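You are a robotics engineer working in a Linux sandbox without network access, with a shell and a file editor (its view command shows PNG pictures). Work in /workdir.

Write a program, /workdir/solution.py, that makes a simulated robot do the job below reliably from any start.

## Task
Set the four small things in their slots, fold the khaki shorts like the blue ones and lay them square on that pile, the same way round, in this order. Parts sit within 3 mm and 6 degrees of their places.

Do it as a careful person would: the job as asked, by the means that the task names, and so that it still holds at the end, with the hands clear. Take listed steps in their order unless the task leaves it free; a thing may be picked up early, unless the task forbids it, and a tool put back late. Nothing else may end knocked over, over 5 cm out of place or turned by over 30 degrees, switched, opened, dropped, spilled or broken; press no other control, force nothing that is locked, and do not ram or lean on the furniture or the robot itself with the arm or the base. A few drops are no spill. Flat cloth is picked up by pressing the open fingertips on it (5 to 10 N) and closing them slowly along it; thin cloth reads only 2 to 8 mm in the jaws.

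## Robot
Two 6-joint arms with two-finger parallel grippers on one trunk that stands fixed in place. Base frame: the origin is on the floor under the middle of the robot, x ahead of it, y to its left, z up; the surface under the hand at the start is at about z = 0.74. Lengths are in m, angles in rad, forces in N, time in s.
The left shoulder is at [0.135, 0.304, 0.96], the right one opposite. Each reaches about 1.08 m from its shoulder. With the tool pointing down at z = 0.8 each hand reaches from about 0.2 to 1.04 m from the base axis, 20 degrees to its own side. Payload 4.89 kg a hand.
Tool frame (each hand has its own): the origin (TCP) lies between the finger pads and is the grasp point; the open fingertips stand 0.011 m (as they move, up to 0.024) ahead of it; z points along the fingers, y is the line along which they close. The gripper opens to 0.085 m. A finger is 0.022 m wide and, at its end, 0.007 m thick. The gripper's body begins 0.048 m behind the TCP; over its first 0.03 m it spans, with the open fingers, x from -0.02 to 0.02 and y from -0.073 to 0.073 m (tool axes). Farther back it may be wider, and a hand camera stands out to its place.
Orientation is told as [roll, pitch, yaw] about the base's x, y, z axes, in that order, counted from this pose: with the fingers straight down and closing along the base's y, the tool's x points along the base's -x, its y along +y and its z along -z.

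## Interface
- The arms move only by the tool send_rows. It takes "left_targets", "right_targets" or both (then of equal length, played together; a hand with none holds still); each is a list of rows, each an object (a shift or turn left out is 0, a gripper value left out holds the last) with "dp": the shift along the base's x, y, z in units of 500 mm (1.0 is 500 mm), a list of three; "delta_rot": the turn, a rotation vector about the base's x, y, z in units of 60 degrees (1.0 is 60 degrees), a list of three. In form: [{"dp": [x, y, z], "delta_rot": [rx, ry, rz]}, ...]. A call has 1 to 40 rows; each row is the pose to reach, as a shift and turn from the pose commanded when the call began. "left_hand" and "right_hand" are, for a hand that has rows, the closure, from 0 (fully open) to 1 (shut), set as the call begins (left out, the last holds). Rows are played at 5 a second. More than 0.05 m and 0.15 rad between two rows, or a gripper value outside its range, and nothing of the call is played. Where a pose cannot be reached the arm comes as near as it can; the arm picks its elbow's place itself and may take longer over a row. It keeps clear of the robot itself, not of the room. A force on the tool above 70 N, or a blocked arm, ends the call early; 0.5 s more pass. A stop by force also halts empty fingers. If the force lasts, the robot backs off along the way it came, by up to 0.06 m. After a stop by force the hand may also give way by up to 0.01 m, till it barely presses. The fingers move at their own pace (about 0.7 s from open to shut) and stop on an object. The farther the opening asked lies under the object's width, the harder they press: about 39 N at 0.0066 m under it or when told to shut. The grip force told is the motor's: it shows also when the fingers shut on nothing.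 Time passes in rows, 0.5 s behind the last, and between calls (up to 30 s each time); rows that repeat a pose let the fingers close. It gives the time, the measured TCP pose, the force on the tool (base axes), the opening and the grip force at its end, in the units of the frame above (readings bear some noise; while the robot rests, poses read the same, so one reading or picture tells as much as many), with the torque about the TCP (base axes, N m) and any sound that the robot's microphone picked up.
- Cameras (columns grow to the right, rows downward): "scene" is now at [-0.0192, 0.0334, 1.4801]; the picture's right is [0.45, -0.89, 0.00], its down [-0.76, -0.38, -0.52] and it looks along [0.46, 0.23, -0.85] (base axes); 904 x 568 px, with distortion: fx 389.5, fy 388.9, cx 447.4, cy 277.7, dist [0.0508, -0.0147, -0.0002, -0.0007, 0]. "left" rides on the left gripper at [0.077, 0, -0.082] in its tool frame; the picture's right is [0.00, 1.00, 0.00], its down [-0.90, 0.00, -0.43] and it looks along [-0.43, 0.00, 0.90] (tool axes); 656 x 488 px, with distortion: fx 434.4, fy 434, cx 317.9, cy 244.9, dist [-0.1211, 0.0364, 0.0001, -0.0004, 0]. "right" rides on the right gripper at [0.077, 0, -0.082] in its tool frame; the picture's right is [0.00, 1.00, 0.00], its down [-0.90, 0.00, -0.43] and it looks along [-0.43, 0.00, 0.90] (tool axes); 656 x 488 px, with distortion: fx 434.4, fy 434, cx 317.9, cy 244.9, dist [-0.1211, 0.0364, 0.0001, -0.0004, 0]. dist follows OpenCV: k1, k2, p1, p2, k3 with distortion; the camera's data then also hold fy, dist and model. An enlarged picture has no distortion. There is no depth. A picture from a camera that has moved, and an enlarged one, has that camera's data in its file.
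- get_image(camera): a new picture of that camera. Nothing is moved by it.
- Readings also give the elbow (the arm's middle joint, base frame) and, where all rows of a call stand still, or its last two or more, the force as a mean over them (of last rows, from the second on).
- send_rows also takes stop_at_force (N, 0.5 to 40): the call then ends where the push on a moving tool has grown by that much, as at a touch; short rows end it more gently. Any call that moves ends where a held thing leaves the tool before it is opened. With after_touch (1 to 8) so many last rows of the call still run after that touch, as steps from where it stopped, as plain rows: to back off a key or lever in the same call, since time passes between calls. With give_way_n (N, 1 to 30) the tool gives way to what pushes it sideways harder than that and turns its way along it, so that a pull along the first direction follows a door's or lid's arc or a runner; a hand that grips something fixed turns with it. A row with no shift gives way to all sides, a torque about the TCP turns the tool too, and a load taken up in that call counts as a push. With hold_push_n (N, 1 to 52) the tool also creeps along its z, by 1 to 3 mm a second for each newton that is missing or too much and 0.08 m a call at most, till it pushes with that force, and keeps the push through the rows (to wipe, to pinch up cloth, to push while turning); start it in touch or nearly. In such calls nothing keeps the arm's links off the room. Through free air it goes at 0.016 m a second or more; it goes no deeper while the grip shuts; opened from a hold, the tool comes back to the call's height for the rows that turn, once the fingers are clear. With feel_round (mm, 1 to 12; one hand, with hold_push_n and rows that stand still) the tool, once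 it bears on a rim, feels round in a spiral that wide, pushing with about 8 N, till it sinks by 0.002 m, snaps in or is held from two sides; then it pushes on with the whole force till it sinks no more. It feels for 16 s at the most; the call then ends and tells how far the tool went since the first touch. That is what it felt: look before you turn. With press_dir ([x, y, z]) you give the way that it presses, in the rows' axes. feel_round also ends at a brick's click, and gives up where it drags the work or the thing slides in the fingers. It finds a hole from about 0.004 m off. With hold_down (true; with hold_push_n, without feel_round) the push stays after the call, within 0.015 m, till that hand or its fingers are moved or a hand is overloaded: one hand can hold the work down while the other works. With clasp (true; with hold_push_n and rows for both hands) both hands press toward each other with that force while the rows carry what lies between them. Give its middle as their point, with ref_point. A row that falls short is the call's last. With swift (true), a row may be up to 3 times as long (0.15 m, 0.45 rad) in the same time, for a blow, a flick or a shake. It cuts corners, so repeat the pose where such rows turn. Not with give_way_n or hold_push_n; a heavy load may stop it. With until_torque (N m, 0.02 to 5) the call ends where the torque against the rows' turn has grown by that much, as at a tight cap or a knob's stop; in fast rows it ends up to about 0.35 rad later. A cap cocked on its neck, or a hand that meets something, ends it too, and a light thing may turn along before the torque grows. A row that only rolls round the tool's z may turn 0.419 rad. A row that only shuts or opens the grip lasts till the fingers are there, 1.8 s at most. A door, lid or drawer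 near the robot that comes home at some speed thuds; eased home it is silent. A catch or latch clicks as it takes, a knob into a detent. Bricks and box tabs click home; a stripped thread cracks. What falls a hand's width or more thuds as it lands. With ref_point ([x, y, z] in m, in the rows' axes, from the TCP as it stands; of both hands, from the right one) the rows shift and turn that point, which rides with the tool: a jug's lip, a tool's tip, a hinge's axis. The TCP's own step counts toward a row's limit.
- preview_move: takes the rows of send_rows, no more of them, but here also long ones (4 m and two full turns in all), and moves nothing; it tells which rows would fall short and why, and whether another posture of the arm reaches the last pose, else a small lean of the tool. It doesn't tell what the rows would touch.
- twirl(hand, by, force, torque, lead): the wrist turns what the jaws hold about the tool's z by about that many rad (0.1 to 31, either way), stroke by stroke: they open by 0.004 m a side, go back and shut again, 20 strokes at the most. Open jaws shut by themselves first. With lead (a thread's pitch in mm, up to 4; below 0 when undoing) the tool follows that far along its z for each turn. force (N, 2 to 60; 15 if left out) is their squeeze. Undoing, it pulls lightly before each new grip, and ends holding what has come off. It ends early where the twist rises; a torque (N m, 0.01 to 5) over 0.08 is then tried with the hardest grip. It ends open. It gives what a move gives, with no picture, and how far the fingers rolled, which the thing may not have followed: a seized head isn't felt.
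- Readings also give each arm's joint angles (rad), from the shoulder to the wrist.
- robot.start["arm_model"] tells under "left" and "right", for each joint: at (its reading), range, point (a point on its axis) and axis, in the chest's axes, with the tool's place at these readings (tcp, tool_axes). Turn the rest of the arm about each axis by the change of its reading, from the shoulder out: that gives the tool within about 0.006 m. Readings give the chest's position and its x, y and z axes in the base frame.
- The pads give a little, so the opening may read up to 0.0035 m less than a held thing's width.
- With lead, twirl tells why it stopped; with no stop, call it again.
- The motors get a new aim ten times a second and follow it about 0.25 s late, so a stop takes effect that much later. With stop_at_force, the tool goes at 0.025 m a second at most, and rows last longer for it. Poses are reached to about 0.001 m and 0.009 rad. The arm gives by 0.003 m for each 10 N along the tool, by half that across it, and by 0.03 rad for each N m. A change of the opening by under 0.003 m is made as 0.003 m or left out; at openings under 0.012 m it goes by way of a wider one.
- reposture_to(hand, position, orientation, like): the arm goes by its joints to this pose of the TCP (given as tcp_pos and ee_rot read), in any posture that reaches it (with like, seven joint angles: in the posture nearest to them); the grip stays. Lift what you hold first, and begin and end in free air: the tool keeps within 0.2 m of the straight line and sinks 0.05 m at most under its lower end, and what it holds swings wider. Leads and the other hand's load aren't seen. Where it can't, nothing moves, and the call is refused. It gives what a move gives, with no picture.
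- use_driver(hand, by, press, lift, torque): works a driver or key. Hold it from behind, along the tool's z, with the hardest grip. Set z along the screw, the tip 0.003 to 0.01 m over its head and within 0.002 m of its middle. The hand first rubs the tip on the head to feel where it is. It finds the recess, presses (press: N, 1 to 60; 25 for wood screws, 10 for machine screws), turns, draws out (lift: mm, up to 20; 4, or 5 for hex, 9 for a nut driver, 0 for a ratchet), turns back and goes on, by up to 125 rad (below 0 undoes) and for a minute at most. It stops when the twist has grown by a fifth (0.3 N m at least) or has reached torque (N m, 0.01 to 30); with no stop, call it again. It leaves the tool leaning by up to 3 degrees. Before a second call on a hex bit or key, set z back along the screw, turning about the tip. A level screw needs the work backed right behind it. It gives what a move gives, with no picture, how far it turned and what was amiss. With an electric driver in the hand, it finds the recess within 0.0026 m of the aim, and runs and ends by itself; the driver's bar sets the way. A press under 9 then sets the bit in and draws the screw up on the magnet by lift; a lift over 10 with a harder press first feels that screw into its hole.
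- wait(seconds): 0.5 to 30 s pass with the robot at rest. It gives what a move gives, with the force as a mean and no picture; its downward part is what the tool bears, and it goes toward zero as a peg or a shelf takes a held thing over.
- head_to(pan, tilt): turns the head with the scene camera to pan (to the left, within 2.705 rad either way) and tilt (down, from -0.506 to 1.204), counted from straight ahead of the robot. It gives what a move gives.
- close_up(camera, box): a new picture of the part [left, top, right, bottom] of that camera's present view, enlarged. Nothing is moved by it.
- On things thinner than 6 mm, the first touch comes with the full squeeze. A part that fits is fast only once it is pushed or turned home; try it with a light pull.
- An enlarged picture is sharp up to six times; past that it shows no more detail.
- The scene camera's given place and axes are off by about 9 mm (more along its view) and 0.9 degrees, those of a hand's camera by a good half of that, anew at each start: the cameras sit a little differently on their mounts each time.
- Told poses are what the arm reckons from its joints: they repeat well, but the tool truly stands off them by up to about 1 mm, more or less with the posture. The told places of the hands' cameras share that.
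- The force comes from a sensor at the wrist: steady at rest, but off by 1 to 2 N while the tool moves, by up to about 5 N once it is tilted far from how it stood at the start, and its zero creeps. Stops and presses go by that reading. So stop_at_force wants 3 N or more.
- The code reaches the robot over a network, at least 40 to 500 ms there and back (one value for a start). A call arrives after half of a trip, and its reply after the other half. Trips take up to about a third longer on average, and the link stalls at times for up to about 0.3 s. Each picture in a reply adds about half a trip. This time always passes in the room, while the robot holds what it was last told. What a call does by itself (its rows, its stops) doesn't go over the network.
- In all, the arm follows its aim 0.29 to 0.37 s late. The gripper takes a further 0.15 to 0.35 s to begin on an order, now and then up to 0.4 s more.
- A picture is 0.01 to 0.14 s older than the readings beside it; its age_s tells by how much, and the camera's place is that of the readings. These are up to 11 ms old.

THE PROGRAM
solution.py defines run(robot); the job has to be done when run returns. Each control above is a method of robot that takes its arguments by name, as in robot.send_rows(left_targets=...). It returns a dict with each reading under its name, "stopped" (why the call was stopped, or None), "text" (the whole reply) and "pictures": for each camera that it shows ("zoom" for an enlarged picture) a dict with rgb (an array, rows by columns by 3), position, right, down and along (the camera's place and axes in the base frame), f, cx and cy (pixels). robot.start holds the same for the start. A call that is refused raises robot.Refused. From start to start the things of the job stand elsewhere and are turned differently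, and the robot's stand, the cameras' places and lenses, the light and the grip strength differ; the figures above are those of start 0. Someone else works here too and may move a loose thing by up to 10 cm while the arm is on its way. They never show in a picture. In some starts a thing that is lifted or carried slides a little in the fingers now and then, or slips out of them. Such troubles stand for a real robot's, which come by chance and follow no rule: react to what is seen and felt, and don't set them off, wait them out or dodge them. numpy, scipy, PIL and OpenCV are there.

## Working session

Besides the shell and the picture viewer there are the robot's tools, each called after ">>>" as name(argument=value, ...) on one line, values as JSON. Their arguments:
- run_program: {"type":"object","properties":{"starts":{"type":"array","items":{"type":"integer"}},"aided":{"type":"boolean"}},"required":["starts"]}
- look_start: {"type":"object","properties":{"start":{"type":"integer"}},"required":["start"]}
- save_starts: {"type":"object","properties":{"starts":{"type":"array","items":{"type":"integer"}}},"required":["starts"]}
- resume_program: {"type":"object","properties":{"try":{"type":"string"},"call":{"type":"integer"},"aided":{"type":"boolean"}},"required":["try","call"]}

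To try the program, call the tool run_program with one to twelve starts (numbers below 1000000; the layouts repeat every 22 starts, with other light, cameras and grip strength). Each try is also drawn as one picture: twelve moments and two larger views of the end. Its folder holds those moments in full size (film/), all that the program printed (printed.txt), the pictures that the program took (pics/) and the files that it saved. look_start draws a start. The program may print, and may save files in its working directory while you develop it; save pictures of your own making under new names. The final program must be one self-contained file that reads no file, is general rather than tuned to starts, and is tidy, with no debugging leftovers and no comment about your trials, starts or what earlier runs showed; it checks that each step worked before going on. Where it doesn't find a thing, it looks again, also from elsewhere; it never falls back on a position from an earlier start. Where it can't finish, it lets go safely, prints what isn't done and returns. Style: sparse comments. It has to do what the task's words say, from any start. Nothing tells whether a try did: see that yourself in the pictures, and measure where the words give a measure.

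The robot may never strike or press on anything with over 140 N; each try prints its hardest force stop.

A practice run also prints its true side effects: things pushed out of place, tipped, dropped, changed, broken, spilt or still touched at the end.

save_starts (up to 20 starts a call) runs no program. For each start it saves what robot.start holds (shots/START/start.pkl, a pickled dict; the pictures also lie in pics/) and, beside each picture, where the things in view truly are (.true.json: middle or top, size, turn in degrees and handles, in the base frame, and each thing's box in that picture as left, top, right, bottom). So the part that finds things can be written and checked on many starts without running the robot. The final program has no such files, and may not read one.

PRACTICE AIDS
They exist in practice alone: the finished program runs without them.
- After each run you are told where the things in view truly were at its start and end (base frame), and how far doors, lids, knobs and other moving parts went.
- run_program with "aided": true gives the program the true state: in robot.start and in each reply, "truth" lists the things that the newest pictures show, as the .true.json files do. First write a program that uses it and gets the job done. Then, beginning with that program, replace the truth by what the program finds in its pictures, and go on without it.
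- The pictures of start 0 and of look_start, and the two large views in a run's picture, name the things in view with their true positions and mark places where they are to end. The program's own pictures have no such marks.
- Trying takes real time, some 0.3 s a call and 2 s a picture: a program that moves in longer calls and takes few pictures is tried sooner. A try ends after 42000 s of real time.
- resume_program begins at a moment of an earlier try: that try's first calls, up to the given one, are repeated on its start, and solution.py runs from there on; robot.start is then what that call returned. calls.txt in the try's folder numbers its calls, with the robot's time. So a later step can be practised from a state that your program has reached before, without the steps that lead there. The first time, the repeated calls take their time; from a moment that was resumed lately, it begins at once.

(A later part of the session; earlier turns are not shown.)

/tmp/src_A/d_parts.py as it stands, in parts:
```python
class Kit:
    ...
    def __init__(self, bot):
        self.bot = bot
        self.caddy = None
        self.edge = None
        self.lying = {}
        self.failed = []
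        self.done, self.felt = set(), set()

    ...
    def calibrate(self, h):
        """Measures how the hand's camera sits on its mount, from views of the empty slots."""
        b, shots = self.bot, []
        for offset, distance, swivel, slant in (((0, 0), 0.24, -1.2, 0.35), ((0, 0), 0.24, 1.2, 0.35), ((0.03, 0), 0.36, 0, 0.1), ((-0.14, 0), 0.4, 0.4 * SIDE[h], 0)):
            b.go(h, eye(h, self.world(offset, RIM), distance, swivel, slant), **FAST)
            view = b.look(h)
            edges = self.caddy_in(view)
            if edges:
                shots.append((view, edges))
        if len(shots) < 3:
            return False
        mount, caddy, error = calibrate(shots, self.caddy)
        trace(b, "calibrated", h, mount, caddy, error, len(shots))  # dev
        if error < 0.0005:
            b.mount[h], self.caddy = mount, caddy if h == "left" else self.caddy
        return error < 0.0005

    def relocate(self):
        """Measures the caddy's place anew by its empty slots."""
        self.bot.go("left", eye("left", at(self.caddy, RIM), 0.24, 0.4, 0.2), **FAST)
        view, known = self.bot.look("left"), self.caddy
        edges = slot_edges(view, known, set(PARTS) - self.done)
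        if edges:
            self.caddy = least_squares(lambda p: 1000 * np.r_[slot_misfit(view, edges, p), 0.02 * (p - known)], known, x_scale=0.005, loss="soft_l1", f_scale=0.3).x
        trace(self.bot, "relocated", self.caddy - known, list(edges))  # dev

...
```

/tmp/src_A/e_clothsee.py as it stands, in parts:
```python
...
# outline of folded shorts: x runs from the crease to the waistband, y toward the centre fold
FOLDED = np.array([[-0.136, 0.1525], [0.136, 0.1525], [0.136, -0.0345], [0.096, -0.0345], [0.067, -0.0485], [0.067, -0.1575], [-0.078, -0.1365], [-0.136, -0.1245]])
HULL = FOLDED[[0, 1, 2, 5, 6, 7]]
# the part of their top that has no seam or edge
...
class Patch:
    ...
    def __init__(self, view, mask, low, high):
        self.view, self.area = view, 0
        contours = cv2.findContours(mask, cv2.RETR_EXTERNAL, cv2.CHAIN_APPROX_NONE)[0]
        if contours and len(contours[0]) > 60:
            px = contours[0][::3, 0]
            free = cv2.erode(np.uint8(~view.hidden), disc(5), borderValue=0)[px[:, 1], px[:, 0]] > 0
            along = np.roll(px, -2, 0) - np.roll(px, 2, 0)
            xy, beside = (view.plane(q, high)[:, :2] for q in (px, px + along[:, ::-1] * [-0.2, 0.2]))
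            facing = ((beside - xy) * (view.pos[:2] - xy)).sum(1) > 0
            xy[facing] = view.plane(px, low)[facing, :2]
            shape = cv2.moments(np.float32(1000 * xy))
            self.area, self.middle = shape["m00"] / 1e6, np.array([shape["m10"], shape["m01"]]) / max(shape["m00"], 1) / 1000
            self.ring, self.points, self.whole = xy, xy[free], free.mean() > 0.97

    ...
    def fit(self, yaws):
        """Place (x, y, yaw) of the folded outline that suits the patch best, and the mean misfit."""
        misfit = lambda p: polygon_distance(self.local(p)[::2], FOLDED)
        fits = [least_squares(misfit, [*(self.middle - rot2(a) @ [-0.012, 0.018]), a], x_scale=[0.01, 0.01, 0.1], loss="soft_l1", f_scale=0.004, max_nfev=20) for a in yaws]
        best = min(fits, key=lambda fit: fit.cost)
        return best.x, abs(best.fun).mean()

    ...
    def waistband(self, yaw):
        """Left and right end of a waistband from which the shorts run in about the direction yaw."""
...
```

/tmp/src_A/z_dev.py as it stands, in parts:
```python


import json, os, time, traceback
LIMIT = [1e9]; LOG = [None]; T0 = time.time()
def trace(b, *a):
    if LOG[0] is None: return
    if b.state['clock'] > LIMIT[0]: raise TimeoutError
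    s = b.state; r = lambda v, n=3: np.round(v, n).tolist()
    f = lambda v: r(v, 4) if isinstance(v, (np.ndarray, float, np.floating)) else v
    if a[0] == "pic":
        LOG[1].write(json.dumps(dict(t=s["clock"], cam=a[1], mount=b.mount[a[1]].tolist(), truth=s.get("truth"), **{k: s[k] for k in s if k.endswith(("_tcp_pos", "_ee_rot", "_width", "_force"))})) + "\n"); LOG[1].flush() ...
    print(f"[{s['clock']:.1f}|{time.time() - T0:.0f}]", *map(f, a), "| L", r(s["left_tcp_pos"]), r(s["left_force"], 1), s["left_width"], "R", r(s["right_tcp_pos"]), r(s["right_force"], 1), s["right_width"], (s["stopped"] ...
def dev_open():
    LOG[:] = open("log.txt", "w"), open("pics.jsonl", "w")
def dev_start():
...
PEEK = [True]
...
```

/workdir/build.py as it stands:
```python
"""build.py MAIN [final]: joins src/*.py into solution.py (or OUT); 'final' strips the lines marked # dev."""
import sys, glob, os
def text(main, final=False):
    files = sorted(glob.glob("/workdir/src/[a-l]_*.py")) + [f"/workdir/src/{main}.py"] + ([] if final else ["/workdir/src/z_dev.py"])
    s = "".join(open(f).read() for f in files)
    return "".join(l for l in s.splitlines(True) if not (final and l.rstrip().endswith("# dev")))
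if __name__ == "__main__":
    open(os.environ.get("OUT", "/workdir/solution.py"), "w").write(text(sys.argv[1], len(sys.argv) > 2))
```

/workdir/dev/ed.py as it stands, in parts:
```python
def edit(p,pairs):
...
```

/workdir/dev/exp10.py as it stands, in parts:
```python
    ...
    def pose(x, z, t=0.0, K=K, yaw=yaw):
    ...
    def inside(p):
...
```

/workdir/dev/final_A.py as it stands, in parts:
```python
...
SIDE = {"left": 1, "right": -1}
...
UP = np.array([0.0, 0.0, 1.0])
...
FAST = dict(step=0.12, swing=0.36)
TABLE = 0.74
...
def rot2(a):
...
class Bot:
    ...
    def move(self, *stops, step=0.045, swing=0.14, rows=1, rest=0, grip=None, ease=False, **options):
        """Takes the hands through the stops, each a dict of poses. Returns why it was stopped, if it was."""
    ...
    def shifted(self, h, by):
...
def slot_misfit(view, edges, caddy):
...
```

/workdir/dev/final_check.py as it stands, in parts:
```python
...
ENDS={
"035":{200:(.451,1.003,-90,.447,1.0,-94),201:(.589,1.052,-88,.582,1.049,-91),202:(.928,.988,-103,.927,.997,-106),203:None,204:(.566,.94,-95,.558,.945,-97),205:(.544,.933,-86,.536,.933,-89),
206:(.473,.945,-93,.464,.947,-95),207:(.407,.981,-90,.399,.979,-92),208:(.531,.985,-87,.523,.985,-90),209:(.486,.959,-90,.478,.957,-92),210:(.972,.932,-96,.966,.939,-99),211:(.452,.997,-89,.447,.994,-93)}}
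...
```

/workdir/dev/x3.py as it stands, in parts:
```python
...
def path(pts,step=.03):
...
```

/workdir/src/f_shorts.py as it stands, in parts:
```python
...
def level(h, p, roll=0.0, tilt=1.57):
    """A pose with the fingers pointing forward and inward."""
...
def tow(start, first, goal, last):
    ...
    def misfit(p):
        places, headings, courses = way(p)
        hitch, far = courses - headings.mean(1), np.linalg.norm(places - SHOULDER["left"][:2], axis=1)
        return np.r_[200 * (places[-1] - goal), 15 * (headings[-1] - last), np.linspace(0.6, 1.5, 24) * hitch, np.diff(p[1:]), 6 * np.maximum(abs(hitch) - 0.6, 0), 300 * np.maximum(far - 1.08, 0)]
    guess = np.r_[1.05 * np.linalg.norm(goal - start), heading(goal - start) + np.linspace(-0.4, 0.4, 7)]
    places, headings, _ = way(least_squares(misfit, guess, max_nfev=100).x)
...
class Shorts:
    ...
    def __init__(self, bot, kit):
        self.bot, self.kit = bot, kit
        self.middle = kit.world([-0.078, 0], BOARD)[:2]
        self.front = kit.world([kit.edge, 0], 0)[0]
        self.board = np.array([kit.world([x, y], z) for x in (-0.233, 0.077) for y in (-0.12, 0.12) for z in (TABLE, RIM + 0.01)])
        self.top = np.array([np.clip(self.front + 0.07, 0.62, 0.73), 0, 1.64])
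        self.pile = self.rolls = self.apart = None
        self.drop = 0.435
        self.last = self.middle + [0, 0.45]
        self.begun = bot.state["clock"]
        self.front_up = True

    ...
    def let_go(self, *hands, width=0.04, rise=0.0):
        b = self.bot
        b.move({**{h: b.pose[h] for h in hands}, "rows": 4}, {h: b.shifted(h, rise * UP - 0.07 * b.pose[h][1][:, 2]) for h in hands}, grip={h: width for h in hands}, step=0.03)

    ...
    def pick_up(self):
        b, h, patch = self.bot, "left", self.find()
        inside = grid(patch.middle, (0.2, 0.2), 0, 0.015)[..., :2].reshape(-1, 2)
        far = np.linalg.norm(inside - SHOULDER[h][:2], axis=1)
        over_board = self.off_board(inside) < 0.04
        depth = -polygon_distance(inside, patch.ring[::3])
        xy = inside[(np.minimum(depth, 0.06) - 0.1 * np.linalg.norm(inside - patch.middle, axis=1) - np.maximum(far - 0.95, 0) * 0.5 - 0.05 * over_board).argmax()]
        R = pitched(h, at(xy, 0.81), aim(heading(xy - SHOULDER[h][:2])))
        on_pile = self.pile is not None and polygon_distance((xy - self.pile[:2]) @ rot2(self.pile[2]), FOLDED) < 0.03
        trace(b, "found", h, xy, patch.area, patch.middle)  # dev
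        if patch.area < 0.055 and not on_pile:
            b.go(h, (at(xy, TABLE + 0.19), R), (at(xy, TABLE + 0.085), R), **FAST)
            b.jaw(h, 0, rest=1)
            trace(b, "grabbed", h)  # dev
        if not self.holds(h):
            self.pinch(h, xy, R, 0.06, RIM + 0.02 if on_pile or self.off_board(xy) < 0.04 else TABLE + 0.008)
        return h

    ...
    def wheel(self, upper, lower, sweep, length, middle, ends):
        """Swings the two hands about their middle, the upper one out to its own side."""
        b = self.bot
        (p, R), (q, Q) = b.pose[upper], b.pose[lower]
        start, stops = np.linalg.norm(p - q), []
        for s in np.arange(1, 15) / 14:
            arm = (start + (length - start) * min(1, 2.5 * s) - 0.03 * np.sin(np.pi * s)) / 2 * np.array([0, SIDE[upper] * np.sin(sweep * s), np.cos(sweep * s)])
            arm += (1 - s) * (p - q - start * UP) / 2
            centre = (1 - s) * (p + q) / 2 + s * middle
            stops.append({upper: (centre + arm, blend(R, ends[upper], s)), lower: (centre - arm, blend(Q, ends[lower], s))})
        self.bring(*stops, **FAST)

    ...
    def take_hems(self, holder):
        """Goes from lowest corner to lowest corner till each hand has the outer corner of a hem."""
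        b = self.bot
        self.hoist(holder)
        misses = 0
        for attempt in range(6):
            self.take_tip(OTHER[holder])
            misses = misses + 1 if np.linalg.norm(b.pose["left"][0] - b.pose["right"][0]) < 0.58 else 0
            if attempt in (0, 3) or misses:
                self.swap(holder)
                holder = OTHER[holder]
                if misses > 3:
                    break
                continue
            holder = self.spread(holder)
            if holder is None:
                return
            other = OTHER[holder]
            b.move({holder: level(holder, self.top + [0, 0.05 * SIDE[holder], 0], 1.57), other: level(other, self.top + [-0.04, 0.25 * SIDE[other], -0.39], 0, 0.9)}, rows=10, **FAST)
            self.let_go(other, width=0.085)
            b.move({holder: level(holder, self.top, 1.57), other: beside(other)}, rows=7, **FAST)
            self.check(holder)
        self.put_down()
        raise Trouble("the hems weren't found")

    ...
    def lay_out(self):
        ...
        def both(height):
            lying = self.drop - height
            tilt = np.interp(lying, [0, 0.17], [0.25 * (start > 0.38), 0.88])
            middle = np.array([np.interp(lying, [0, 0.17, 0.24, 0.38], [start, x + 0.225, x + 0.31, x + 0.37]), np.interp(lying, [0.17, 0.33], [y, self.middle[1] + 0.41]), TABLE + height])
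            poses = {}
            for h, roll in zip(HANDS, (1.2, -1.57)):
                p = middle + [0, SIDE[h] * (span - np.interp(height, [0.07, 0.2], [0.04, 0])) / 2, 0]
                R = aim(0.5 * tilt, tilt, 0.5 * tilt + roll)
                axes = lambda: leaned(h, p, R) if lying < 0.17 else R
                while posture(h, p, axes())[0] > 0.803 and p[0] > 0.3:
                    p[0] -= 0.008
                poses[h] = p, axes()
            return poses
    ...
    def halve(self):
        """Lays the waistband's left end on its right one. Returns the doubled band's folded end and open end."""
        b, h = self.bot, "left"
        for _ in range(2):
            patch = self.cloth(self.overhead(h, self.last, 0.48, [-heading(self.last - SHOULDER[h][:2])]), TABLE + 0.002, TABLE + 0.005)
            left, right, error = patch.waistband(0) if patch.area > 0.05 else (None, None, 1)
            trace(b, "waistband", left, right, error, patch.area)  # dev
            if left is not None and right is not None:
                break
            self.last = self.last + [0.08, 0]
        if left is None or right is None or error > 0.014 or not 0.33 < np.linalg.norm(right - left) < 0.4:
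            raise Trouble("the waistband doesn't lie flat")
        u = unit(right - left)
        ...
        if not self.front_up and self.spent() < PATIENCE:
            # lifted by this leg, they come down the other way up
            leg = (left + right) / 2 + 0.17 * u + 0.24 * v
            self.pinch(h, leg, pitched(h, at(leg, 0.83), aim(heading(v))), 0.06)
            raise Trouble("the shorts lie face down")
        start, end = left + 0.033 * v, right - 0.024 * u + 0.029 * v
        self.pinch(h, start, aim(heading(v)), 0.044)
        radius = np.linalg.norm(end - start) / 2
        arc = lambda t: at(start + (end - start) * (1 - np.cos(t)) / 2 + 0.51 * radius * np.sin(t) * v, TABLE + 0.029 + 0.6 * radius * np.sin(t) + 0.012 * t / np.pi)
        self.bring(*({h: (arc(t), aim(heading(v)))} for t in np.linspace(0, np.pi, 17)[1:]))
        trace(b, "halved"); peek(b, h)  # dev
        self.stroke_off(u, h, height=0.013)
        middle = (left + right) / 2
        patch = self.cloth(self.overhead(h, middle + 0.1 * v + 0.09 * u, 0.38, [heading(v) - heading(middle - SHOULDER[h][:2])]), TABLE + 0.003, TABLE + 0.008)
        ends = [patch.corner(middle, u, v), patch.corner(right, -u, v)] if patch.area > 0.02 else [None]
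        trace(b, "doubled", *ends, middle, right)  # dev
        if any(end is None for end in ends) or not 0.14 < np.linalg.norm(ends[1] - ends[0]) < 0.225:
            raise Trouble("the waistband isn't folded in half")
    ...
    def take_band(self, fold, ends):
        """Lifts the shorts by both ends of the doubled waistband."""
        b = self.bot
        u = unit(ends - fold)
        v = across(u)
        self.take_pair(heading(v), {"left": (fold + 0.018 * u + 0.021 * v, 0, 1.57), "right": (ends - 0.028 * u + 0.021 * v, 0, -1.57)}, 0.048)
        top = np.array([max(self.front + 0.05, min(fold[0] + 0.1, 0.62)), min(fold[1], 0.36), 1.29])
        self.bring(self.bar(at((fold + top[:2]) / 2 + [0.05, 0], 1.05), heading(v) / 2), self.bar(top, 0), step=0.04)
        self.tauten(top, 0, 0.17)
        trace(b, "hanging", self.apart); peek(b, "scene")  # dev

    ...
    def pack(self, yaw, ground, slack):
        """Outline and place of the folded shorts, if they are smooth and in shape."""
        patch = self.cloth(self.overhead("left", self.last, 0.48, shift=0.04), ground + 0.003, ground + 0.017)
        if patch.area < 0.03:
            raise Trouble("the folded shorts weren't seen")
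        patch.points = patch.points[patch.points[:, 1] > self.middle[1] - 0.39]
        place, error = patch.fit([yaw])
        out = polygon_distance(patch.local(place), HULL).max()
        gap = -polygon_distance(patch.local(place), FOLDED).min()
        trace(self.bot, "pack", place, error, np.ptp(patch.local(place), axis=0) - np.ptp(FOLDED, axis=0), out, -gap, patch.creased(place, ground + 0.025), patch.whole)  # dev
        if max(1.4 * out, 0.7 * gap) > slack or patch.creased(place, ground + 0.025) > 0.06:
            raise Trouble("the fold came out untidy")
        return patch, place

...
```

```bash
cd /workdir; python3 - <<'E'
import sys; sys.path.insert(0,"dev")
from ed import edit
edit("src/d_parts.py",[
("        for offset, distance, swivel, slant in (((0, 0), 0.24, -1.2, 0.35), ((0, 0), 0.24, 1.2, 0.35), ((0.03, 0), 0.36, 0, 0.1), ((-0.14, 0), 0.4, 0.4 * SIDE[h], 0)):",
 "        looks = ((0, 0), 0.24, -1.2, 0.35), ((0, 0), 0.24, 1.2, 0.35), ((0.03, 0), 0.36, 0, 0.1), ((-0.14, 0), 0.4, 0.4 * SIDE[h], 0)\n        for offset, distance, swivel, slant in looks:"),
("""            self.caddy = least_squares(lambda p: 1000 * np.r_[slot_misfit(view, edges, p), 0.02 * (p - known)], known, x_scale=0.005, loss="soft_l1", f_scale=0.3).x""",
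 """            misfit = lambda p: 1000 * np.r_[slot_misfit(view, edges, p), 0.02 * (p - known)]\n            self.caddy = least_squares(misfit, known, x_scale=0.005, loss="soft_l1", f_scale=0.3).x"""),
])
edit("src/e_clothsee.py",[
("[0.096, -0.0345], [0.067, -0.0485],","[0.096, -0.0345],\n                   [0.067, -0.0485],"),
("""        fits = [least_squares(misfit, [*(self.middle - rot2(a) @ [-0.012, 0.018]), a], x_scale=[0.01, 0.01, 0.1], loss="soft_l1", f_scale=0.004, max_nfev=20) for a in yaws]""",
 """        guesses = [[*(self.middle - rot2(a) @ [-0.012, 0.018]), a] for a in yaws]\n        fits = [least_squares(misfit, guess, x_scale=[0.01, 0.01, 0.1], loss="soft_l1", f_scale=0.004, max_nfev=20) for guess in guesses]"""),
("            self.ring, self.points, self.whole = xy, xy[free], free.mean() > 0.97","            self.ring, self.points = xy, xy[free]\n            self.whole = free.mean() > 0.97  # dev"),
])
edit("src/f_shorts.py",[
("np.diff(p[1:]), 6 * np.maximum","np.diff(p[1:]),\n                     6 * np.maximum"),
("""        b.move({**{h: b.pose[h] for h in hands}, "rows": 4}, {h: b.shifted(h, rise * UP - 0.07 * b.pose[h][1][:, 2]) for h in hands}, grip={h: width for h in hands}, step=0.03)""",
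 """        away = {h: b.shifted(h, rise * UP - 0.07 * b.pose[h][1][:, 2]) for h in hands}\n        b.move({**{h: b.pose[h] for h in hands}, "rows": 4}, away, grip={h: width for h in hands}, step=0.03)"""),
("""        xy = inside[(np.minimum(depth, 0.06) - 0.1 * np.linalg.norm(inside - patch.middle, axis=1) - np.maximum(far - 0.95, 0) * 0.5 - 0.05 * over_board).argmax()]""",
 """        merit = np.minimum(depth, 0.06) - 0.1 * np.linalg.norm(inside - patch.middle, axis=1) - 0.5 * np.maximum(far - 0.95, 0) - 0.05 * over_board\n        xy = inside[merit.argmax()]"""),
("""            arm = (start + (length - start) * min(1, 2.5 * s) - 0.03 * np.sin(np.pi * s)) / 2 * np.array([0, SIDE[upper] * np.sin(sweep * s), np.cos(sweep * s)])
            arm += (1 - s) * (p - q - start * UP) / 2""",
 """            radius = (start + (length - start) * min(1, 2.5 * s) - 0.03 * np.sin(np.pi * s)) / 2
            arm = radius * np.array([0, SIDE[upper] * np.sin(sweep * s), np.cos(sweep * s)]) + (1 - s) * (p - q - start * UP) / 2"""),
("""            b.move({holder: level(holder, self.top + [0, 0.05 * SIDE[holder], 0], 1.57), other: level(other, self.top + [-0.04, 0.25 * SIDE[other], -0.39], 0, 0.9)}, rows=10, **FAST)""",
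 """            low = level(other, self.top + [-0.04, 0.25 * SIDE[other], -0.39], 0, 0.9)\n            b.move({holder: level(holder, self.top + [0, 0.05 * SIDE[holder], 0], 1.57), other: low}, rows=10, **FAST)"""),
("x + 0.31, x + 0.37]), np.interp(lying, [0.17, 0.33]","x + 0.31, x + 0.37]),\n                               np.interp(lying, [0.17, 0.33]"),
("0.51 * radius * np.sin(t) * v, TABLE + 0.029","0.51 * radius * np.sin(t) * v,\n                           TABLE + 0.029"),
("        self.bot, self.kit = bot, kit\n","        self.bot = bot\n"),
('''Returns the doubled band's folded end and open end."""
        b, h = self.bot, "left"
''','''Returns the doubled band's folded end and open end."""
        h = "left"
        b = self.bot  # dev
'''),
('''        """Lifts the shorts by both ends of the doubled waistband."""
        b = self.bot
''','''        """Lifts the shorts by both ends of the doubled waistband."""
        b = self.bot  # dev
'''),
("        place, error = patch.fit([yaw])\n        out =","        place, _ = patch.fit([yaw])\n        error = _  # dev\n        out ="),
])
E
grep -n "self\.kit" src/*.py | head; python3 build.py m_final final; diff dev/final_A.py solution.py | grep -c '^[<>]'; awk 'length>160' solution.py | wc -l; cd dev; python3 seq.py 035 201 200 8 0 215;  cp ../pics/m.png ../pics/m2.png; python3 seq.py 035 208 200 8 0 215; python3 -c "
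import cv2,numpy as np
cv2.imwrite('/workdir/pics/m.png',np.vstack([cv2.imread('/workdir/pics/m2.png'),cv2.imread('/workdir/pics/m.png')]))"
```

```text
src/m_dev1.py:30:        LIMIT[0] = self.begun + 268; trace(self.bot, "done", self.kit.done)
56
0
8
5
```

View /workdir/pics/m.png

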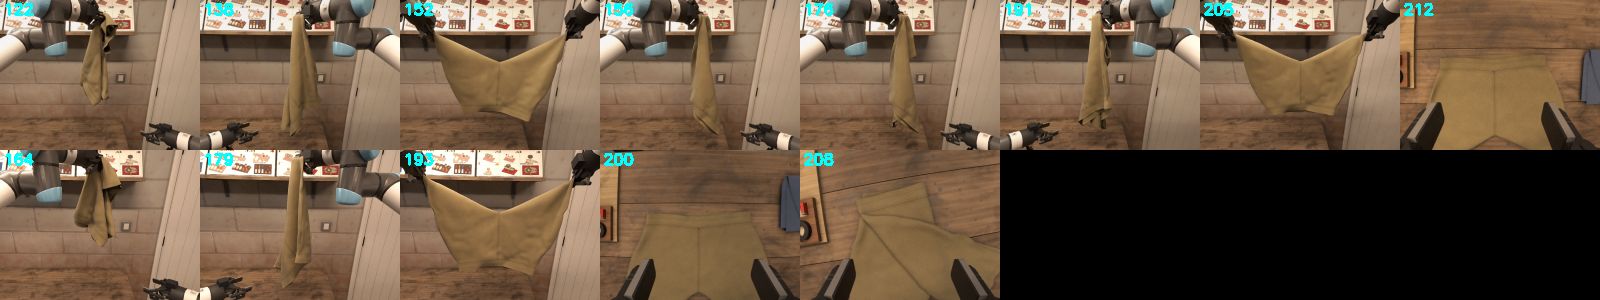

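```bash
cd /workdir; (timeout 560 python3 dev/smoke.py m_final 0 final 2>&1 | tail -5 | cut -c1-200) & (cd dev; timeout 560 python3 s13.py "[(14,1,{})]" 2>&1 | tail -8 | cut -c1-200); wait; python3 build.py m_final final; cp solution.py dev/final_B.py; rm -rf /tmp/src_B; cp -r src /tmp/src_B; cp -r src dev/src_B; diff dev/final_A.py solution.py | grep '^>' | cut -c1-170
```

```text
14_1 the shorts don't lie square on the pile rms36 max81 y-10 o-18,1 t0.838 124 0 []
Starting over with the shorts: the fold came out untidy.
Not done: the shorts aren't neatly on the pile (the hems weren't found).
0 220 rms112 max294 y53 o58,-481 t0.842 0 []
[1.9|0] done {'magnet', 'chalk', 'stone', 'tape'} [4.7|0] found left [0.4384, 0.4746] 0.1437 [0.4384, 0.4746] [9.0|0] touch left [10.6|2] pinch left [17.3|11] hoisted left [22.1|17] tip right [0.6565,
>         looks = ((0, 0), 0.24, -1.2, 0.35), ((0, 0), 0.24, 1.2, 0.35), ((0.03, 0), 0.36, 0, 0.1), ((-0.14, 0), 0.4, 0.4 * SIDE[h], 0)
>         for offset, distance, swivel, slant in looks:
>             misfit = lambda p: 1000 * np.r_[slot_misfit(view, edges, p), 0.02 * (p - known)]
>             self.caddy = least_squares(misfit, known, x_scale=0.005, loss="soft_l1", f_scale=0.3).x
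> FOLDED = np.array([[-0.136, 0.1525], [0.136, 0.1525], [0.136, -0.0345], [0.096, -0.0345],
>                    [0.067, -0.0485], [0.067, -0.1575], [-0.078, -0.1365], [-0.136, -0.1245]])
>             self.ring, self.points = xy, xy[free]
>         guesses = [[*(self.middle - rot2(a) @ [-0.012, 0.018]), a] for a in yaws]
>         fits = [least_squares(misfit, guess, x_scale=[0.01, 0.01, 0.1], loss="soft_l1", f_scale=0.004, max_nfev=20) for guess in guesses]
> # the hanging waistband's turn for a fold on either side of the board (carried over, the shorts spread), and its slant
> SKEW, SAG = {"left": 0.19, "right": 0.165}, 0.2
> PATIENCE = 900
>         return np.r_[200 * (places[-1] - goal), 15 * (headings[-1] - last), np.linspace(0.6, 1.5, 24) * hitch, np.diff(p[1:]),
>                      6 * np.maximum(abs(hitch) - 0.6, 0), 300 * np.maximum(far - 1.08, 0)]
>         self.bot = bot
>         away = {h: b.shifted(h, rise * UP - 0.07 * b.pose[h][1][:, 2]) for h in hands}
>         b.move({**{h: b.pose[h] for h in hands}, "rows": 4}, away, grip={h: width for h in hands}, step=0.03)
>         merit = np.minimum(depth, 0.06) - 0.1 * np.linalg.norm(inside - patch.middle, axis=1) - 0.5 * np.maximum(far - 0.95, 0) - 0.05 * over_board
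>         xy = inside[merit.argmax()]
>             radius = (start + (length - start) * min(1, 2.5 * s) - 0.03 * np.sin(np.pi * s)) / 2
>             arm = radius * np.array([0, SIDE[upper] * np.sin(sweep * s), np.cos(sweep * s)]) + (1 - s) * (p - q - start * UP) / 2
>             low = level(other, self.top + [-0.04, 0.25 * SIDE[other], -0.39], 0, 0.9)
>             b.move({holder: level(holder, self.top + [0, 0.05 * SIDE[holder], 0], 1.57), other: low}, rows=10, **FAST)
>             middle = np.array([np.interp(lying, [0, 0.17, 0.24, 0.38], [start, x + 0.225, x + 0.31, x + 0.37]),
>                                np.interp(lying, [0.17, 0.33], [y, self.middle[1] + 0.41]), TABLE + height])
>         h = "left"
>         arc = lambda t: at(start + (end - start) * (1 - np.cos(t)) / 2 + 0.51 * radius * np.sin(t) * v,
>                            TABLE + 0.029 + 0.6 * radius * np.sin(t) + 0.012 * t / np.pi)
>         skew = share * SKEW["left" if corner[1] > self.middle[1] else "right"]
>         return self.bar(at(corner + rot2(yaw) @ [x, -0.018 - z * skew], TABLE + z), yaw - skew, tilt, SAG * share)
>         patch = self.cloth(self.overhead("left", self.last, 0.48, shift=0.04), ground + 0.003, ground + 0.017)
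>         place, _ = patch.fit([yaw])
>         goal = self.pile[:2] + rot2(self.pile[2]) @ (FOLDED[0] + [0.025, -0.03])
```

>>> run_program(starts=[212,213,214,215,216,217,218,219,220,221,222,223])

```text
start 212: the program ran to its end; ended at 409 s after 235 calls; force stops 0; side effects: none; picture: runs/036_start212/film.png
truly, at the start (base frame, m): sorting magnet middle [0.447, 0.353, 0.757], turned -14.0 degrees; yellow chalk middle [0.393, 0.252, 0.761], turned 15.0 degrees; insulating tape middle [0.444, 0.134, 0.761], turned -164.0 degrees; rubbing stone middle [0.361, 0.353, 0.759], turned -137.0 degrees; khaki work shorts middle [0.459, 0.704, 0.775], its own corners (two of the hem, then the upper outer ends) [[0.507, 0.69, 0.741], [0.5, 0.811, 0.741], [0.391, 0.82, 0.744], [0.367, 0.672, 0.743]], the middle of its top edge [0.438, 0.776, 0.741], 17% lying open; small board middle [0.495, 0.23, 0.746], turned -90.0 degrees; slotted caddy middle [0.573, 0.23, 0.759], turned -90.0 degrees
truly, at the end (base frame, m): sorting magnet middle [0.541, 0.285, 0.77], turned -90.0 degrees; yellow chalk middle [0.541, 0.185, 0.769], turned -90.0 degrees; insulating tape middle [0.598, 0.28, 0.769], turned -137.0 degrees; rubbing stone middle [0.598, 0.185, 0.77], turned 90.0 degrees; khaki work shorts middle [0.494, 1.141, 0.782], its own corners (two of the hem, then the upper outer ends) [[0.545, 0.965, 0.782], [0.565, 0.988, 0.787], [0.635, 1.06, 0.776], [0.619, 1.075, 0.793]], the middle of its top edge [0.654, 1.249, 0.791], 30% lying open; folded work shorts middle [0.52, 1.113, 0.764], turned -93.0 degrees; folded work shorts middle [0.511, 1.116, 0.748], turned -96.0 degrees

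start 213: the program ran to its end; ended at 1120 s after 602 calls; force stops 0; side effects: shorts on the floor; picture: runs/036_start213/film.png
truly, at the start (base frame, m): sorting magnet middle [0.755, 0.127, 0.762], turned -84.0 degrees; yellow chalk middle [0.809, 0.13, 0.761], turned -98.0 degrees; insulating tape middle [0.709, 0.031, 0.761], turned -36.0 degrees; rubbing stone middle [0.667, 0.145, 0.752], turned -85.0 degrees; khaki work shorts middle [0.798, -0.177, 0.775], its own corners (two of the hem, then the upper outer ends) [[0.783, -0.225, 0.741], [0.905, -0.221, 0.741], [0.917, -0.113, 0.744], [0.77, -0.084, 0.743]], the middle of its top edge [0.871, -0.158, 0.741], 17% lying open
truly, at the end (base frame, m): sorting magnet middle [0.891, 0.134, 0.77], turned -90.0 degrees; yellow chalk middle [0.891, 0.034, 0.769], turned -90.0 degrees; insulating tape middle [0.948, 0.129, 0.769], turned -31.0 degrees; rubbing stone middle [0.947, 0.034, 0.77], turned -90.0 degrees; khaki work shorts middle [0.43, -0.031, 0.026], its own corners (two of the hem, then the upper outer ends) [[0.588, -0.153, 0.002], [0.457, 0.067, 0.052], [0.298, -0.079, 0.011], [0.361, -0.008, 0.002]], the middle of its top edge [0.311, 0.066, 0.006], 24% lying open
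Starting over with the shorts: the shorts don't lie square on the pile.
Starting over with the shorts: the shorts lie face down.
Starting over with the shorts: the fold came out untidy.
Starting over with the shorts: the waistband doesn't lie flat.
Starting over with the shorts: the khaki shorts weren't found.
Starting over with the shorts: the khaki shorts weren't found.
Starting over with the shorts: the khaki shorts weren't found.
Starting over with the shorts: the khaki shorts weren't found.
Starting over with the shorts: the khaki shorts weren't found.
Starting over with the shorts: the khaki shorts weren't found.
Starting over with the shorts: the khaki shorts weren't found.
Not done: the shorts aren't neatly on the pile (the khaki shorts weren't found).

start 214: the program ran to its end; ended at 843 s after 505 calls; force stops 0; side effects: none; picture: runs/036_start214/film.png
truly, at the start (base frame, m): sorting magnet middle [0.64, 0.038, 0.762], turned -47.0 degrees; yellow chalk middle [0.616, 0.214, 0.749], turned 21.0 degrees; insulating tape middle [0.646, 0.115, 0.761], turned 69.0 degrees; rubbing stone middle [0.707, 0.214, 0.752], turned -5.0 degrees; khaki work shorts middle [0.697, -0.192, 0.775], its own corners (two of the hem, then the upper outer ends) [[0.688, -0.241, 0.741], [0.809, -0.222, 0.741], [0.807, -0.114, 0.744], [0.658, -0.103, 0.743]], the middle of its top edge [0.767, -0.164, 0.741], 18% lying open; small board middle [0.745, 0.08, 0.746], turned -90.0 degrees; slotted caddy middle [0.823, 0.08, 0.759], turned -90.0 degrees
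truly, at the end (base frame, m): sorting magnet middle [0.79, 0.136, 0.77], turned -90.0 degrees; yellow chalk middle [0.791, 0.035, 0.769], turned 90.0 degrees; insulating tape middle [0.848, 0.13, 0.769], turned 95.0 degrees; rubbing stone middle [0.848, 0.035, 0.77], turned 90.0 degrees; khaki work shorts middle [0.807, 0.951, 0.782], its own corners (two of the hem, then the upper outer ends) [[0.846, 0.756, 0.773], [0.883, 0.801, 0.779], [0.953, 0.89, 0.774], [0.931, 0.881, 0.794]], the middle of its top edge [0.953, 1.053, 0.804], 32% lying open; folded work shorts middle [0.819, 0.931, 0.764], turned -96.0 degrees; folded work shorts middle [0.813, 0.938, 0.748], turned -99.0 degrees
Starting over with the shorts: the fold came out untidy.
Starting over with the shorts: the shorts lie face down.
Starting over with the shorts: the fold came out untidy.
Starting over with the shorts: the shorts lie face down.

start 215: the program ran to its end; ended at 565 s after 335 calls; force stops 0; side effects: none; picture: runs/036_start215/film.png
truly, at the start (base frame, m): sorting magnet middle [0.392, -0.061, 0.756], turned -3.0 degrees; yellow chalk middle [0.461, 0.172, 0.761], turned -94.0 degrees; insulating tape middle [0.444, 0.079, 0.761], turned 126.0 degrees; rubbing stone middle [0.352, 0.164, 0.762], turned -17.0 degrees; khaki work shorts middle [0.461, 0.596, 0.775], its own corners (two of the hem, then the upper outer ends) [[0.413, 0.611, 0.741], [0.42, 0.49, 0.741], [0.529, 0.48, 0.744], [0.553, 0.628, 0.743]], the middle of its top edge [0.482, 0.524, 0.741], 17% lying open; small board middle [0.495, 0.08, 0.746], turned -90.0 degrees; slotted caddy middle [0.573, 0.08, 0.759], turned -90.0 degrees
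truly, at the end (base frame, m): sorting magnet middle [0.541, 0.136, 0.77], turned 90.0 degrees; yellow chalk middle [0.54, 0.035, 0.769], turned -90.0 degrees; insulating tape middle [0.598, 0.13, 0.769], turned 135.0 degrees; rubbing stone middle [0.598, 0.035, 0.77], turned -90.0 degrees; khaki work shorts middle [0.562, 0.955, 0.783], its own corners (two of the hem, then the upper outer ends) [[0.645, 0.784, 0.784], [0.658, 0.813, 0.788], [0.717, 0.922, 0.772], [0.696, 0.911, 0.795]], the middle of its top edge [0.693, 1.084, 0.793], 31% lying open; folded work shorts middle [0.572, 0.93, 0.764], turned -88.0 degrees; folded work shorts middle [0.564, 0.928, 0.748], turned -91.0 degrees
Starting over with the shorts: the fold came out untidy.

start 216: the program ran to its end; ended at 734 s after 421 calls; force stops 0; side effects: none; picture: runs/036_start216/film.png
truly, at the start (base frame, m): sorting magnet middle [0.48, 0.025, 0.762], turned -84.0 degrees; yellow chalk middle [0.327, 0.138, 0.749], turned -90.0 degrees; insulating tape middle [0.341, 0.034, 0.758], turned 1.0 degrees; rubbing stone middle [0.406, 0.139, 0.762], turned 169.0 degrees; khaki work shorts middle [0.459, 0.604, 0.775], its own corners (two of the hem, then the upper outer ends) [[0.507, 0.59, 0.741], [0.5, 0.711, 0.741], [0.391, 0.72, 0.744], [0.367, 0.572, 0.743]], the middle of its top edge [0.438, 0.676, 0.741], 17% lying open; slotted caddy middle [0.573, 0.13, 0.759], turned -90.0 degrees; small board middle [0.495, 0.13, 0.746], turned -90.0 degrees
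truly, at the end (base frame, m): sorting magnet middle [0.541, 0.185, 0.77], turned -90.0 degrees; yellow chalk middle [0.542, 0.085, 0.769], turned -90.0 degrees; insulating tape middle [0.599, 0.181, 0.769], turned 124.0 degrees; rubbing stone middle [0.597, 0.085, 0.77], turned 90.0 degrees; khaki work shorts middle [0.53, 1.02, 0.783], its own corners (two of the hem, then the upper outer ends) [[0.573, 0.845, 0.785], [0.563, 0.864, 0.805], [0.687, 0.965, 0.775], [0.664, 0.973, 0.797]], the middle of its top edge [0.673, 1.142, 0.802], 30% lying open; folded work shorts middle [0.546, 0.997, 0.764], turned -95.0 degrees; folded work shorts middle [0.538, 1.004, 0.748], turned -98.0 degrees
Starting over with the shorts: the shorts don't lie square on the pile.
Starting over with the shorts: the shorts lie face down.

start 217: the program ran to its end; ended at 358 s after 245 calls; force stops 0; side effects: none; picture: runs/036_start217/film.png
truly, at the start (base frame, m): sorting magnet middle [0.409, 0.02, 0.762], turned -78.0 degrees; yellow chalk middle [0.405, 0.184, 0.761], turned -21.0 degrees; insulating tape middle [0.359, 0.108, 0.761], turned 62.0 degrees; rubbing stone middle [0.315, 0.2, 0.76], turned 52.0 degrees; khaki work shorts middle [0.381, -0.189, 0.775], its own corners (two of the hem, then the upper outer ends) [[0.373, -0.238, 0.741], [0.493, -0.216, 0.741], [0.49, -0.108, 0.744], [0.34, -0.1, 0.743]], the middle of its top edge [0.451, -0.159, 0.741], 18% lying open; slotted caddy middle [0.523, 0.08, 0.759], turned -90.0 degrees
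truly, at the end (base frame, m): sorting magnet middle [0.491, 0.134, 0.77], turned -90.0 degrees; yellow chalk middle [0.492, 0.035, 0.769], turned -90.0 degrees; insulating tape middle [0.549, 0.13, 0.769], turned -13.0 degrees; rubbing stone middle [0.549, 0.034, 0.77], turned -90.0 degrees; khaki work shorts middle [0.52, 0.955, 0.782], its own corners (two of the hem, then the upper outer ends) [[0.569, 0.775, 0.784], [0.594, 0.805, 0.778], [0.665, 0.889, 0.771], [0.649, 0.898, 0.791]], the middle of its top edge [0.663, 1.07, 0.792], 31% lying open; folded work shorts middle [0.517, 0.928, 0.764], turned -100.0 degrees; folded work shorts middle [0.513, 0.937, 0.748], turned -102.0 degrees

start 218: the program ran to its end; ended at 434 s after 224 calls; force stops 0; side effects: none; picture: runs/036_start218/film.png
truly, at the start (base frame, m): sorting magnet middle [0.346, -0.059, 0.756], turned 15.0 degrees; yellow chalk middle [0.4, 0.179, 0.761], turned -121.0 degrees; insulating tape middle [0.385, 0.043, 0.761], turned -73.0 degrees; rubbing stone middle [0.309, 0.13, 0.762], turned -84.0 degrees; khaki work shorts middle [0.411, 0.596, 0.775], its own corners (two of the hem, then the upper outer ends) [[0.363, 0.61, 0.741], [0.37, 0.489, 0.741], [0.479, 0.48, 0.744], [0.503, 0.628, 0.743]], the middle of its top edge [0.432, 0.524, 0.741], 17% lying open; slotted caddy middle [0.523, 0.08, 0.759], turned -90.0 degrees; small board middle [0.445, 0.08, 0.746], turned -90.0 degrees
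truly, at the end (base frame, m): sorting magnet middle [0.492, 0.136, 0.77], turned 90.0 degrees; yellow chalk middle [0.491, 0.036, 0.769], turned 90.0 degrees; insulating tape middle [0.549, 0.13, 0.769], turned -74.0 degrees; rubbing stone middle [0.547, 0.035, 0.77], turned -90.0 degrees; khaki work shorts middle [0.441, 0.965, 0.782], its own corners (two of the hem, then the upper outer ends) [[0.54, 0.809, 0.783], [0.544, 0.822, 0.791], [0.596, 0.935, 0.772], [0.572, 0.94, 0.788]], the middle of its top edge [0.559, 1.115, 0.791], 30% lying open; folded work shorts middle [0.448, 0.941, 0.764], turned -83.0 degrees; folded work shorts middle [0.445, 0.941, 0.748], turned -86.0 degrees

start 219: the program ran to its end; ended at 362 s after 236 calls; force stops 0; side effects: none; picture: runs/036_start219/film.png
truly, at the start (base frame, m): sorting magnet middle [0.42, 0.18, 0.762], turned -127.0 degrees; yellow chalk middle [0.407, 0.301, 0.758], turned -43.0 degrees; insulating tape middle [0.368, 0.102, 0.761], turned -10.0 degrees; rubbing stone middle [0.324, 0.303, 0.758], turned -157.0 degrees; khaki work shorts middle [0.396, -0.078, 0.775], its own corners (two of the hem, then the upper outer ends) [[0.385, -0.127, 0.741], [0.506, -0.114, 0.741], [0.51, -0.005, 0.744], [0.361, 0.013, 0.743]], the middle of its top edge [0.468, -0.053, 0.741], 18% lying open; slotted caddy middle [0.523, 0.18, 0.759], turned -90.0 degrees; small board middle [0.445, 0.18, 0.746], turned -90.0 degrees
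truly, at the end (base frame, m): sorting magnet middle [0.49, 0.235, 0.77], turned -90.0 degrees; yellow chalk middle [0.491, 0.135, 0.769], turned -90.0 degrees; insulating tape middle [0.548, 0.229, 0.769], turned 29.0 degrees; rubbing stone middle [0.548, 0.134, 0.77], turned 90.0 degrees; khaki work shorts middle [0.498, 1.045, 0.781], its own corners (two of the hem, then the upper outer ends) [[0.577, 0.871, 0.78], [0.595, 0.901, 0.782], [0.652, 1.011, 0.774], [0.636, 1.018, 0.793]], the middle of its top edge [0.623, 1.193, 0.798], 31% lying open; folded work shorts middle [0.519, 1.026, 0.764], turned -82.0 degrees; folded work shorts middle [0.512, 1.029, 0.748], turned -85.0 degrees

start 220: the program ran to its end; ended at 318 s after 210 calls; force stops 0; side effects: none; picture: runs/036_start220/film.png
truly, at the start (base frame, m): sorting magnet middle [0.28, -0.094, 0.757], turned -13.0 degrees; yellow chalk middle [0.361, 0.138, 0.761], turned 65.0 degrees; insulating tape middle [0.283, -0.015, 0.761], turned -90.0 degrees; rubbing stone middle [0.353, -0.047, 0.762], turned 94.0 degrees; khaki work shorts middle [0.359, 0.504, 0.775], its own corners (two of the hem, then the upper outer ends) [[0.407, 0.49, 0.741], [0.399, 0.611, 0.741], [0.291, 0.62, 0.744], [0.267, 0.472, 0.743]], the middle of its top edge [0.337, 0.576, 0.741], 17% lying open; slotted caddy middle [0.473, 0.03, 0.759], turned -90.0 degrees; small board middle [0.395, 0.03, 0.746], turned -90.0 degrees
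truly, at the end (base frame, m): sorting magnet middle [0.441, 0.086, 0.77], turned 90.0 degrees; yellow chalk middle [0.441, -0.014, 0.769], turned -90.0 degrees; insulating tape middle [0.499, 0.08, 0.769], turned -68.0 degrees; rubbing stone middle [0.499, -0.015, 0.77], turned 90.0 degrees; khaki work shorts middle [0.431, 0.906, 0.782], its own corners (two of the hem, then the upper outer ends) [[0.511, 0.756, 0.783], [0.533, 0.776, 0.783], [0.587, 0.861, 0.772], [0.571, 0.873, 0.796]], the middle of its top edge [0.551, 1.048, 0.794], 31% lying open; folded work shorts middle [0.44, 0.884, 0.764], turned -86.0 degrees; folded work shorts middle [0.432, 0.884, 0.748], turned -89.0 degrees; towel middle [0.422, 1.2, 0.76], its own corners [[0.353, 1.243, 0.741], [0.31, 1.148, 0.756], [0.567, 1.159, 0.741], [0.519, 1.289, 0.741]], 28% lying open

start 221: the program ran to its end; ended at 327 s after 194 calls; force stops 0; side effects: none; picture: runs/036_start221/film.png
truly, at the start (base frame, m): sorting magnet middle [0.459, -0.03, 0.762], turned -78.0 degrees; yellow chalk middle [0.512, 0.16, 0.749], turned -175.0 degrees; insulating tape middle [0.387, -0.066, 0.761], turned 30.0 degrees; rubbing stone middle [0.396, 0.067, 0.762], turned 42.0 degrees; khaki work shorts middle [0.459, 0.504, 0.775], its own corners (two of the hem, then the upper outer ends) [[0.507, 0.49, 0.741], [0.5, 0.611, 0.741], [0.391, 0.62, 0.744], [0.367, 0.472, 0.743]], the middle of its top edge [0.438, 0.576, 0.741], 17% lying open; slotted caddy middle [0.573, 0.03, 0.759], turned -90.0 degrees; small board middle [0.495, 0.03, 0.746], turned -90.0 degrees
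truly, at the end (base frame, m): sorting magnet middle [0.541, 0.085, 0.77], turned -90.0 degrees; yellow chalk middle [0.542, -0.016, 0.769], turned -90.0 degrees; insulating tape middle [0.598, 0.081, 0.769], turned 39.0 degrees; rubbing stone middle [0.599, -0.016, 0.77], turned -90.0 degrees; khaki work shorts middle [0.579, 0.906, 0.782], its own corners (two of the hem, then the upper outer ends) [[0.661, 0.744, 0.779], [0.685, 0.77, 0.78], [0.731, 0.855, 0.776], [0.714, 0.875, 0.794]], the middle of its top edge [0.71, 1.047, 0.795], 30% lying open; folded work shorts middle [0.598, 0.886, 0.764], turned -84.0 degrees; folded work shorts middle [0.591, 0.888, 0.748], turned -87.0 degrees

start 222: the program ran to its end; ended at 822 s after 488 calls; force stops 0; side effects: none; picture: runs/036_start222/film.png
truly, at the start (base frame, m): sorting magnet middle [0.358, 0.008, 0.758], turned 102.0 degrees; yellow chalk middle [0.337, 0.255, 0.757], turned 130.0 degrees; insulating tape middle [0.25, 0.029, 0.759], turned 82.0 degrees; rubbing stone middle [0.291, 0.135, 0.762], turned -146.0 degrees; khaki work shorts middle [0.359, 0.604, 0.775], its own corners (two of the hem, then the upper outer ends) [[0.407, 0.59, 0.741], [0.4, 0.711, 0.741], [0.291, 0.72, 0.744], [0.267, 0.572, 0.743]], the middle of its top edge [0.338, 0.676, 0.741], 17% lying open; slotted caddy middle [0.473, 0.13, 0.759], turned -90.0 degrees; small board middle [0.395, 0.13, 0.746], turned -90.0 degrees
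truly, at the end (base frame, m): sorting magnet middle [0.441, 0.184, 0.77], turned 90.0 degrees; yellow chalk middle [0.44, 0.085, 0.769], turned 90.0 degrees; insulating tape middle [0.498, 0.18, 0.769], turned -161.0 degrees; rubbing stone middle [0.497, 0.084, 0.77], turned 90.0 degrees; khaki work shorts middle [0.445, 1.031, 0.783], its own corners (two of the hem, then the upper outer ends) [[0.504, 0.851, 0.785], [0.534, 0.875, 0.784], [0.593, 0.992, 0.773], [0.576, 0.995, 0.799]], the middle of its top edge [0.576, 1.17, 0.789], 32% lying open; folded work shorts middle [0.455, 1.0, 0.764], turned -91.0 degrees; folded work shorts middle [0.441, 1.004, 0.748], turned -93.0 degrees
Starting over with the shorts: the hanging corner couldn't be caught.
Starting over with the shorts: the shorts don't lie square on the pile.
Starting over with the shorts: the shorts lie face down.

start 223: the program ran to its end; ended at 335 s after 211 calls; force stops 0; side effects: none; picture: runs/036_start223/film.png
truly, at the start (base frame, m): sorting magnet middle [0.41, 0.152, 0.762], turned 125.0 degrees; yellow chalk middle [0.422, 0.277, 0.761], turned 52.0 degrees; insulating tape middle [0.325, 0.076, 0.761], turned -66.0 degrees; rubbing stone middle [0.322, 0.254, 0.762], turned 99.0 degrees; khaki work shorts middle [0.409, 0.654, 0.775], its own corners (two of the hem, then the upper outer ends) [[0.457, 0.64, 0.741], [0.45, 0.761, 0.741], [0.341, 0.77, 0.744], [0.317, 0.622, 0.743]], the middle of its top edge [0.388, 0.726, 0.741], 17% lying open; slotted caddy middle [0.523, 0.18, 0.759], turned -90.0 degrees; small board middle [0.445, 0.18, 0.746], turned -90.0 degrees
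truly, at the end (base frame, m): sorting magnet middle [0.492, 0.235, 0.77], turned 90.0 degrees; yellow chalk middle [0.492, 0.135, 0.769], turned -90.0 degrees; insulating tape middle [0.549, 0.231, 0.769], turned -46.0 degrees; rubbing stone middle [0.549, 0.135, 0.77], turned 90.0 degrees; khaki work shorts middle [0.576, 1.071, 0.782], its own corners (two of the hem, then the upper outer ends) [[0.655, 0.914, 0.785], [0.669, 0.945, 0.795], [0.729, 1.016, 0.774], [0.716, 1.025, 0.795]], the middle of its top edge [0.714, 1.197, 0.793], 30% lying open; folded work shorts middle [0.59, 1.051, 0.764], turned -88.0 degrees; folded work shorts middle [0.582, 1.049, 0.748], turned -91.0 degrees
```

```bash
cd /workdir
cd dev; cat > ends.py <<'E'
ENDS["036"]={212:(.52,1.113,-93,.511,1.116,-96),213:None,214:(.819,.931,-96,.813,.938,-99),215:(.572,.93,-88,.564,.928,-91),216:(.546,.997,-95,.538,1.004,-98),217:(.517,.928,-100,.513,.937,-102),
218:(.448,.941,-83,.445,.941,-86),219:(.519,1.026,-82,.512,1.029,-85),220:(.44,.884,-86,.432,.884,-89),221:(.598,.886,-84,.591,.888,-87),222:(.455,1.0,-91,.441,1.004,-93),223:(.59,1.051,-88,.582,1.049,-91)}
E
python3 final_check.py 036 400; cmp ../solution.py final_B.py && echo same
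```

```text
212 bias [10, -2] edges top [20, -16, -10, 10] bottom [7, -15, -6, 2] size [-2, -17] yaw -4.9 out 1 creased 0.000 True
214 bias [-7, 2] edges top [3, 8, 1, 8] bottom [2, 12, 6, 3] size [4, 15] yaw -0.5 out 11 creased 0.019 True
215 bias [-1, 6] edges top [16, 5, 8, 5] bottom [14, 1, 14, 11] size [22, 13] yaw 1.4 out 12 creased 0.000 True
216 bias [1, -2] edges top [6, -9, 8, 8] bottom [4, -4, 14, 8] size [14, 0] yaw -0.7 out 8 creased 0.024 True
217 bias [3, -8] edges top [-9, -16, 15, 14] bottom [-10, -9, 19, 10] size [1, 1] yaw 3.9 out 7 creased 0.000 True
218 bias [-2, 1] edges top [-4, -4, 9, -1] bottom [-1, -7, 10, 5] size [4, -3] yaw 0.6 out 4 creased 0.003 True
219 bias [0, 0] edges top [4, 6, 2, 6] bottom [3, 8, 5, 3] size [7, 9] yaw -2.2 out 9 creased 0.000 True
220 bias [2, 5] edges top [-1, -1, 10, -7] bottom [-3, -1, 15, -4] size [8, -7] yaw 0.7 out 6 creased 0.000 True
221 bias [2, -2] edges top [0, -7, 4, 3] bottom [-3, -7, 8, -4] size [2, -7] yaw -1.4 out 2 creased 0.000 True
222 bias [0, -2] edges top [6, -2, 0, 23] bottom [-4, 0, 12, 24] size [12, 18] yaw 2.0 out 15 creased 0.004 True
223 bias [-5, 4] edges top [7, -5, 12, 6] bottom [7, -9, 16, 2] size [20, -2] yaw -1.3 out 14 creased 0.000 True
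same
```

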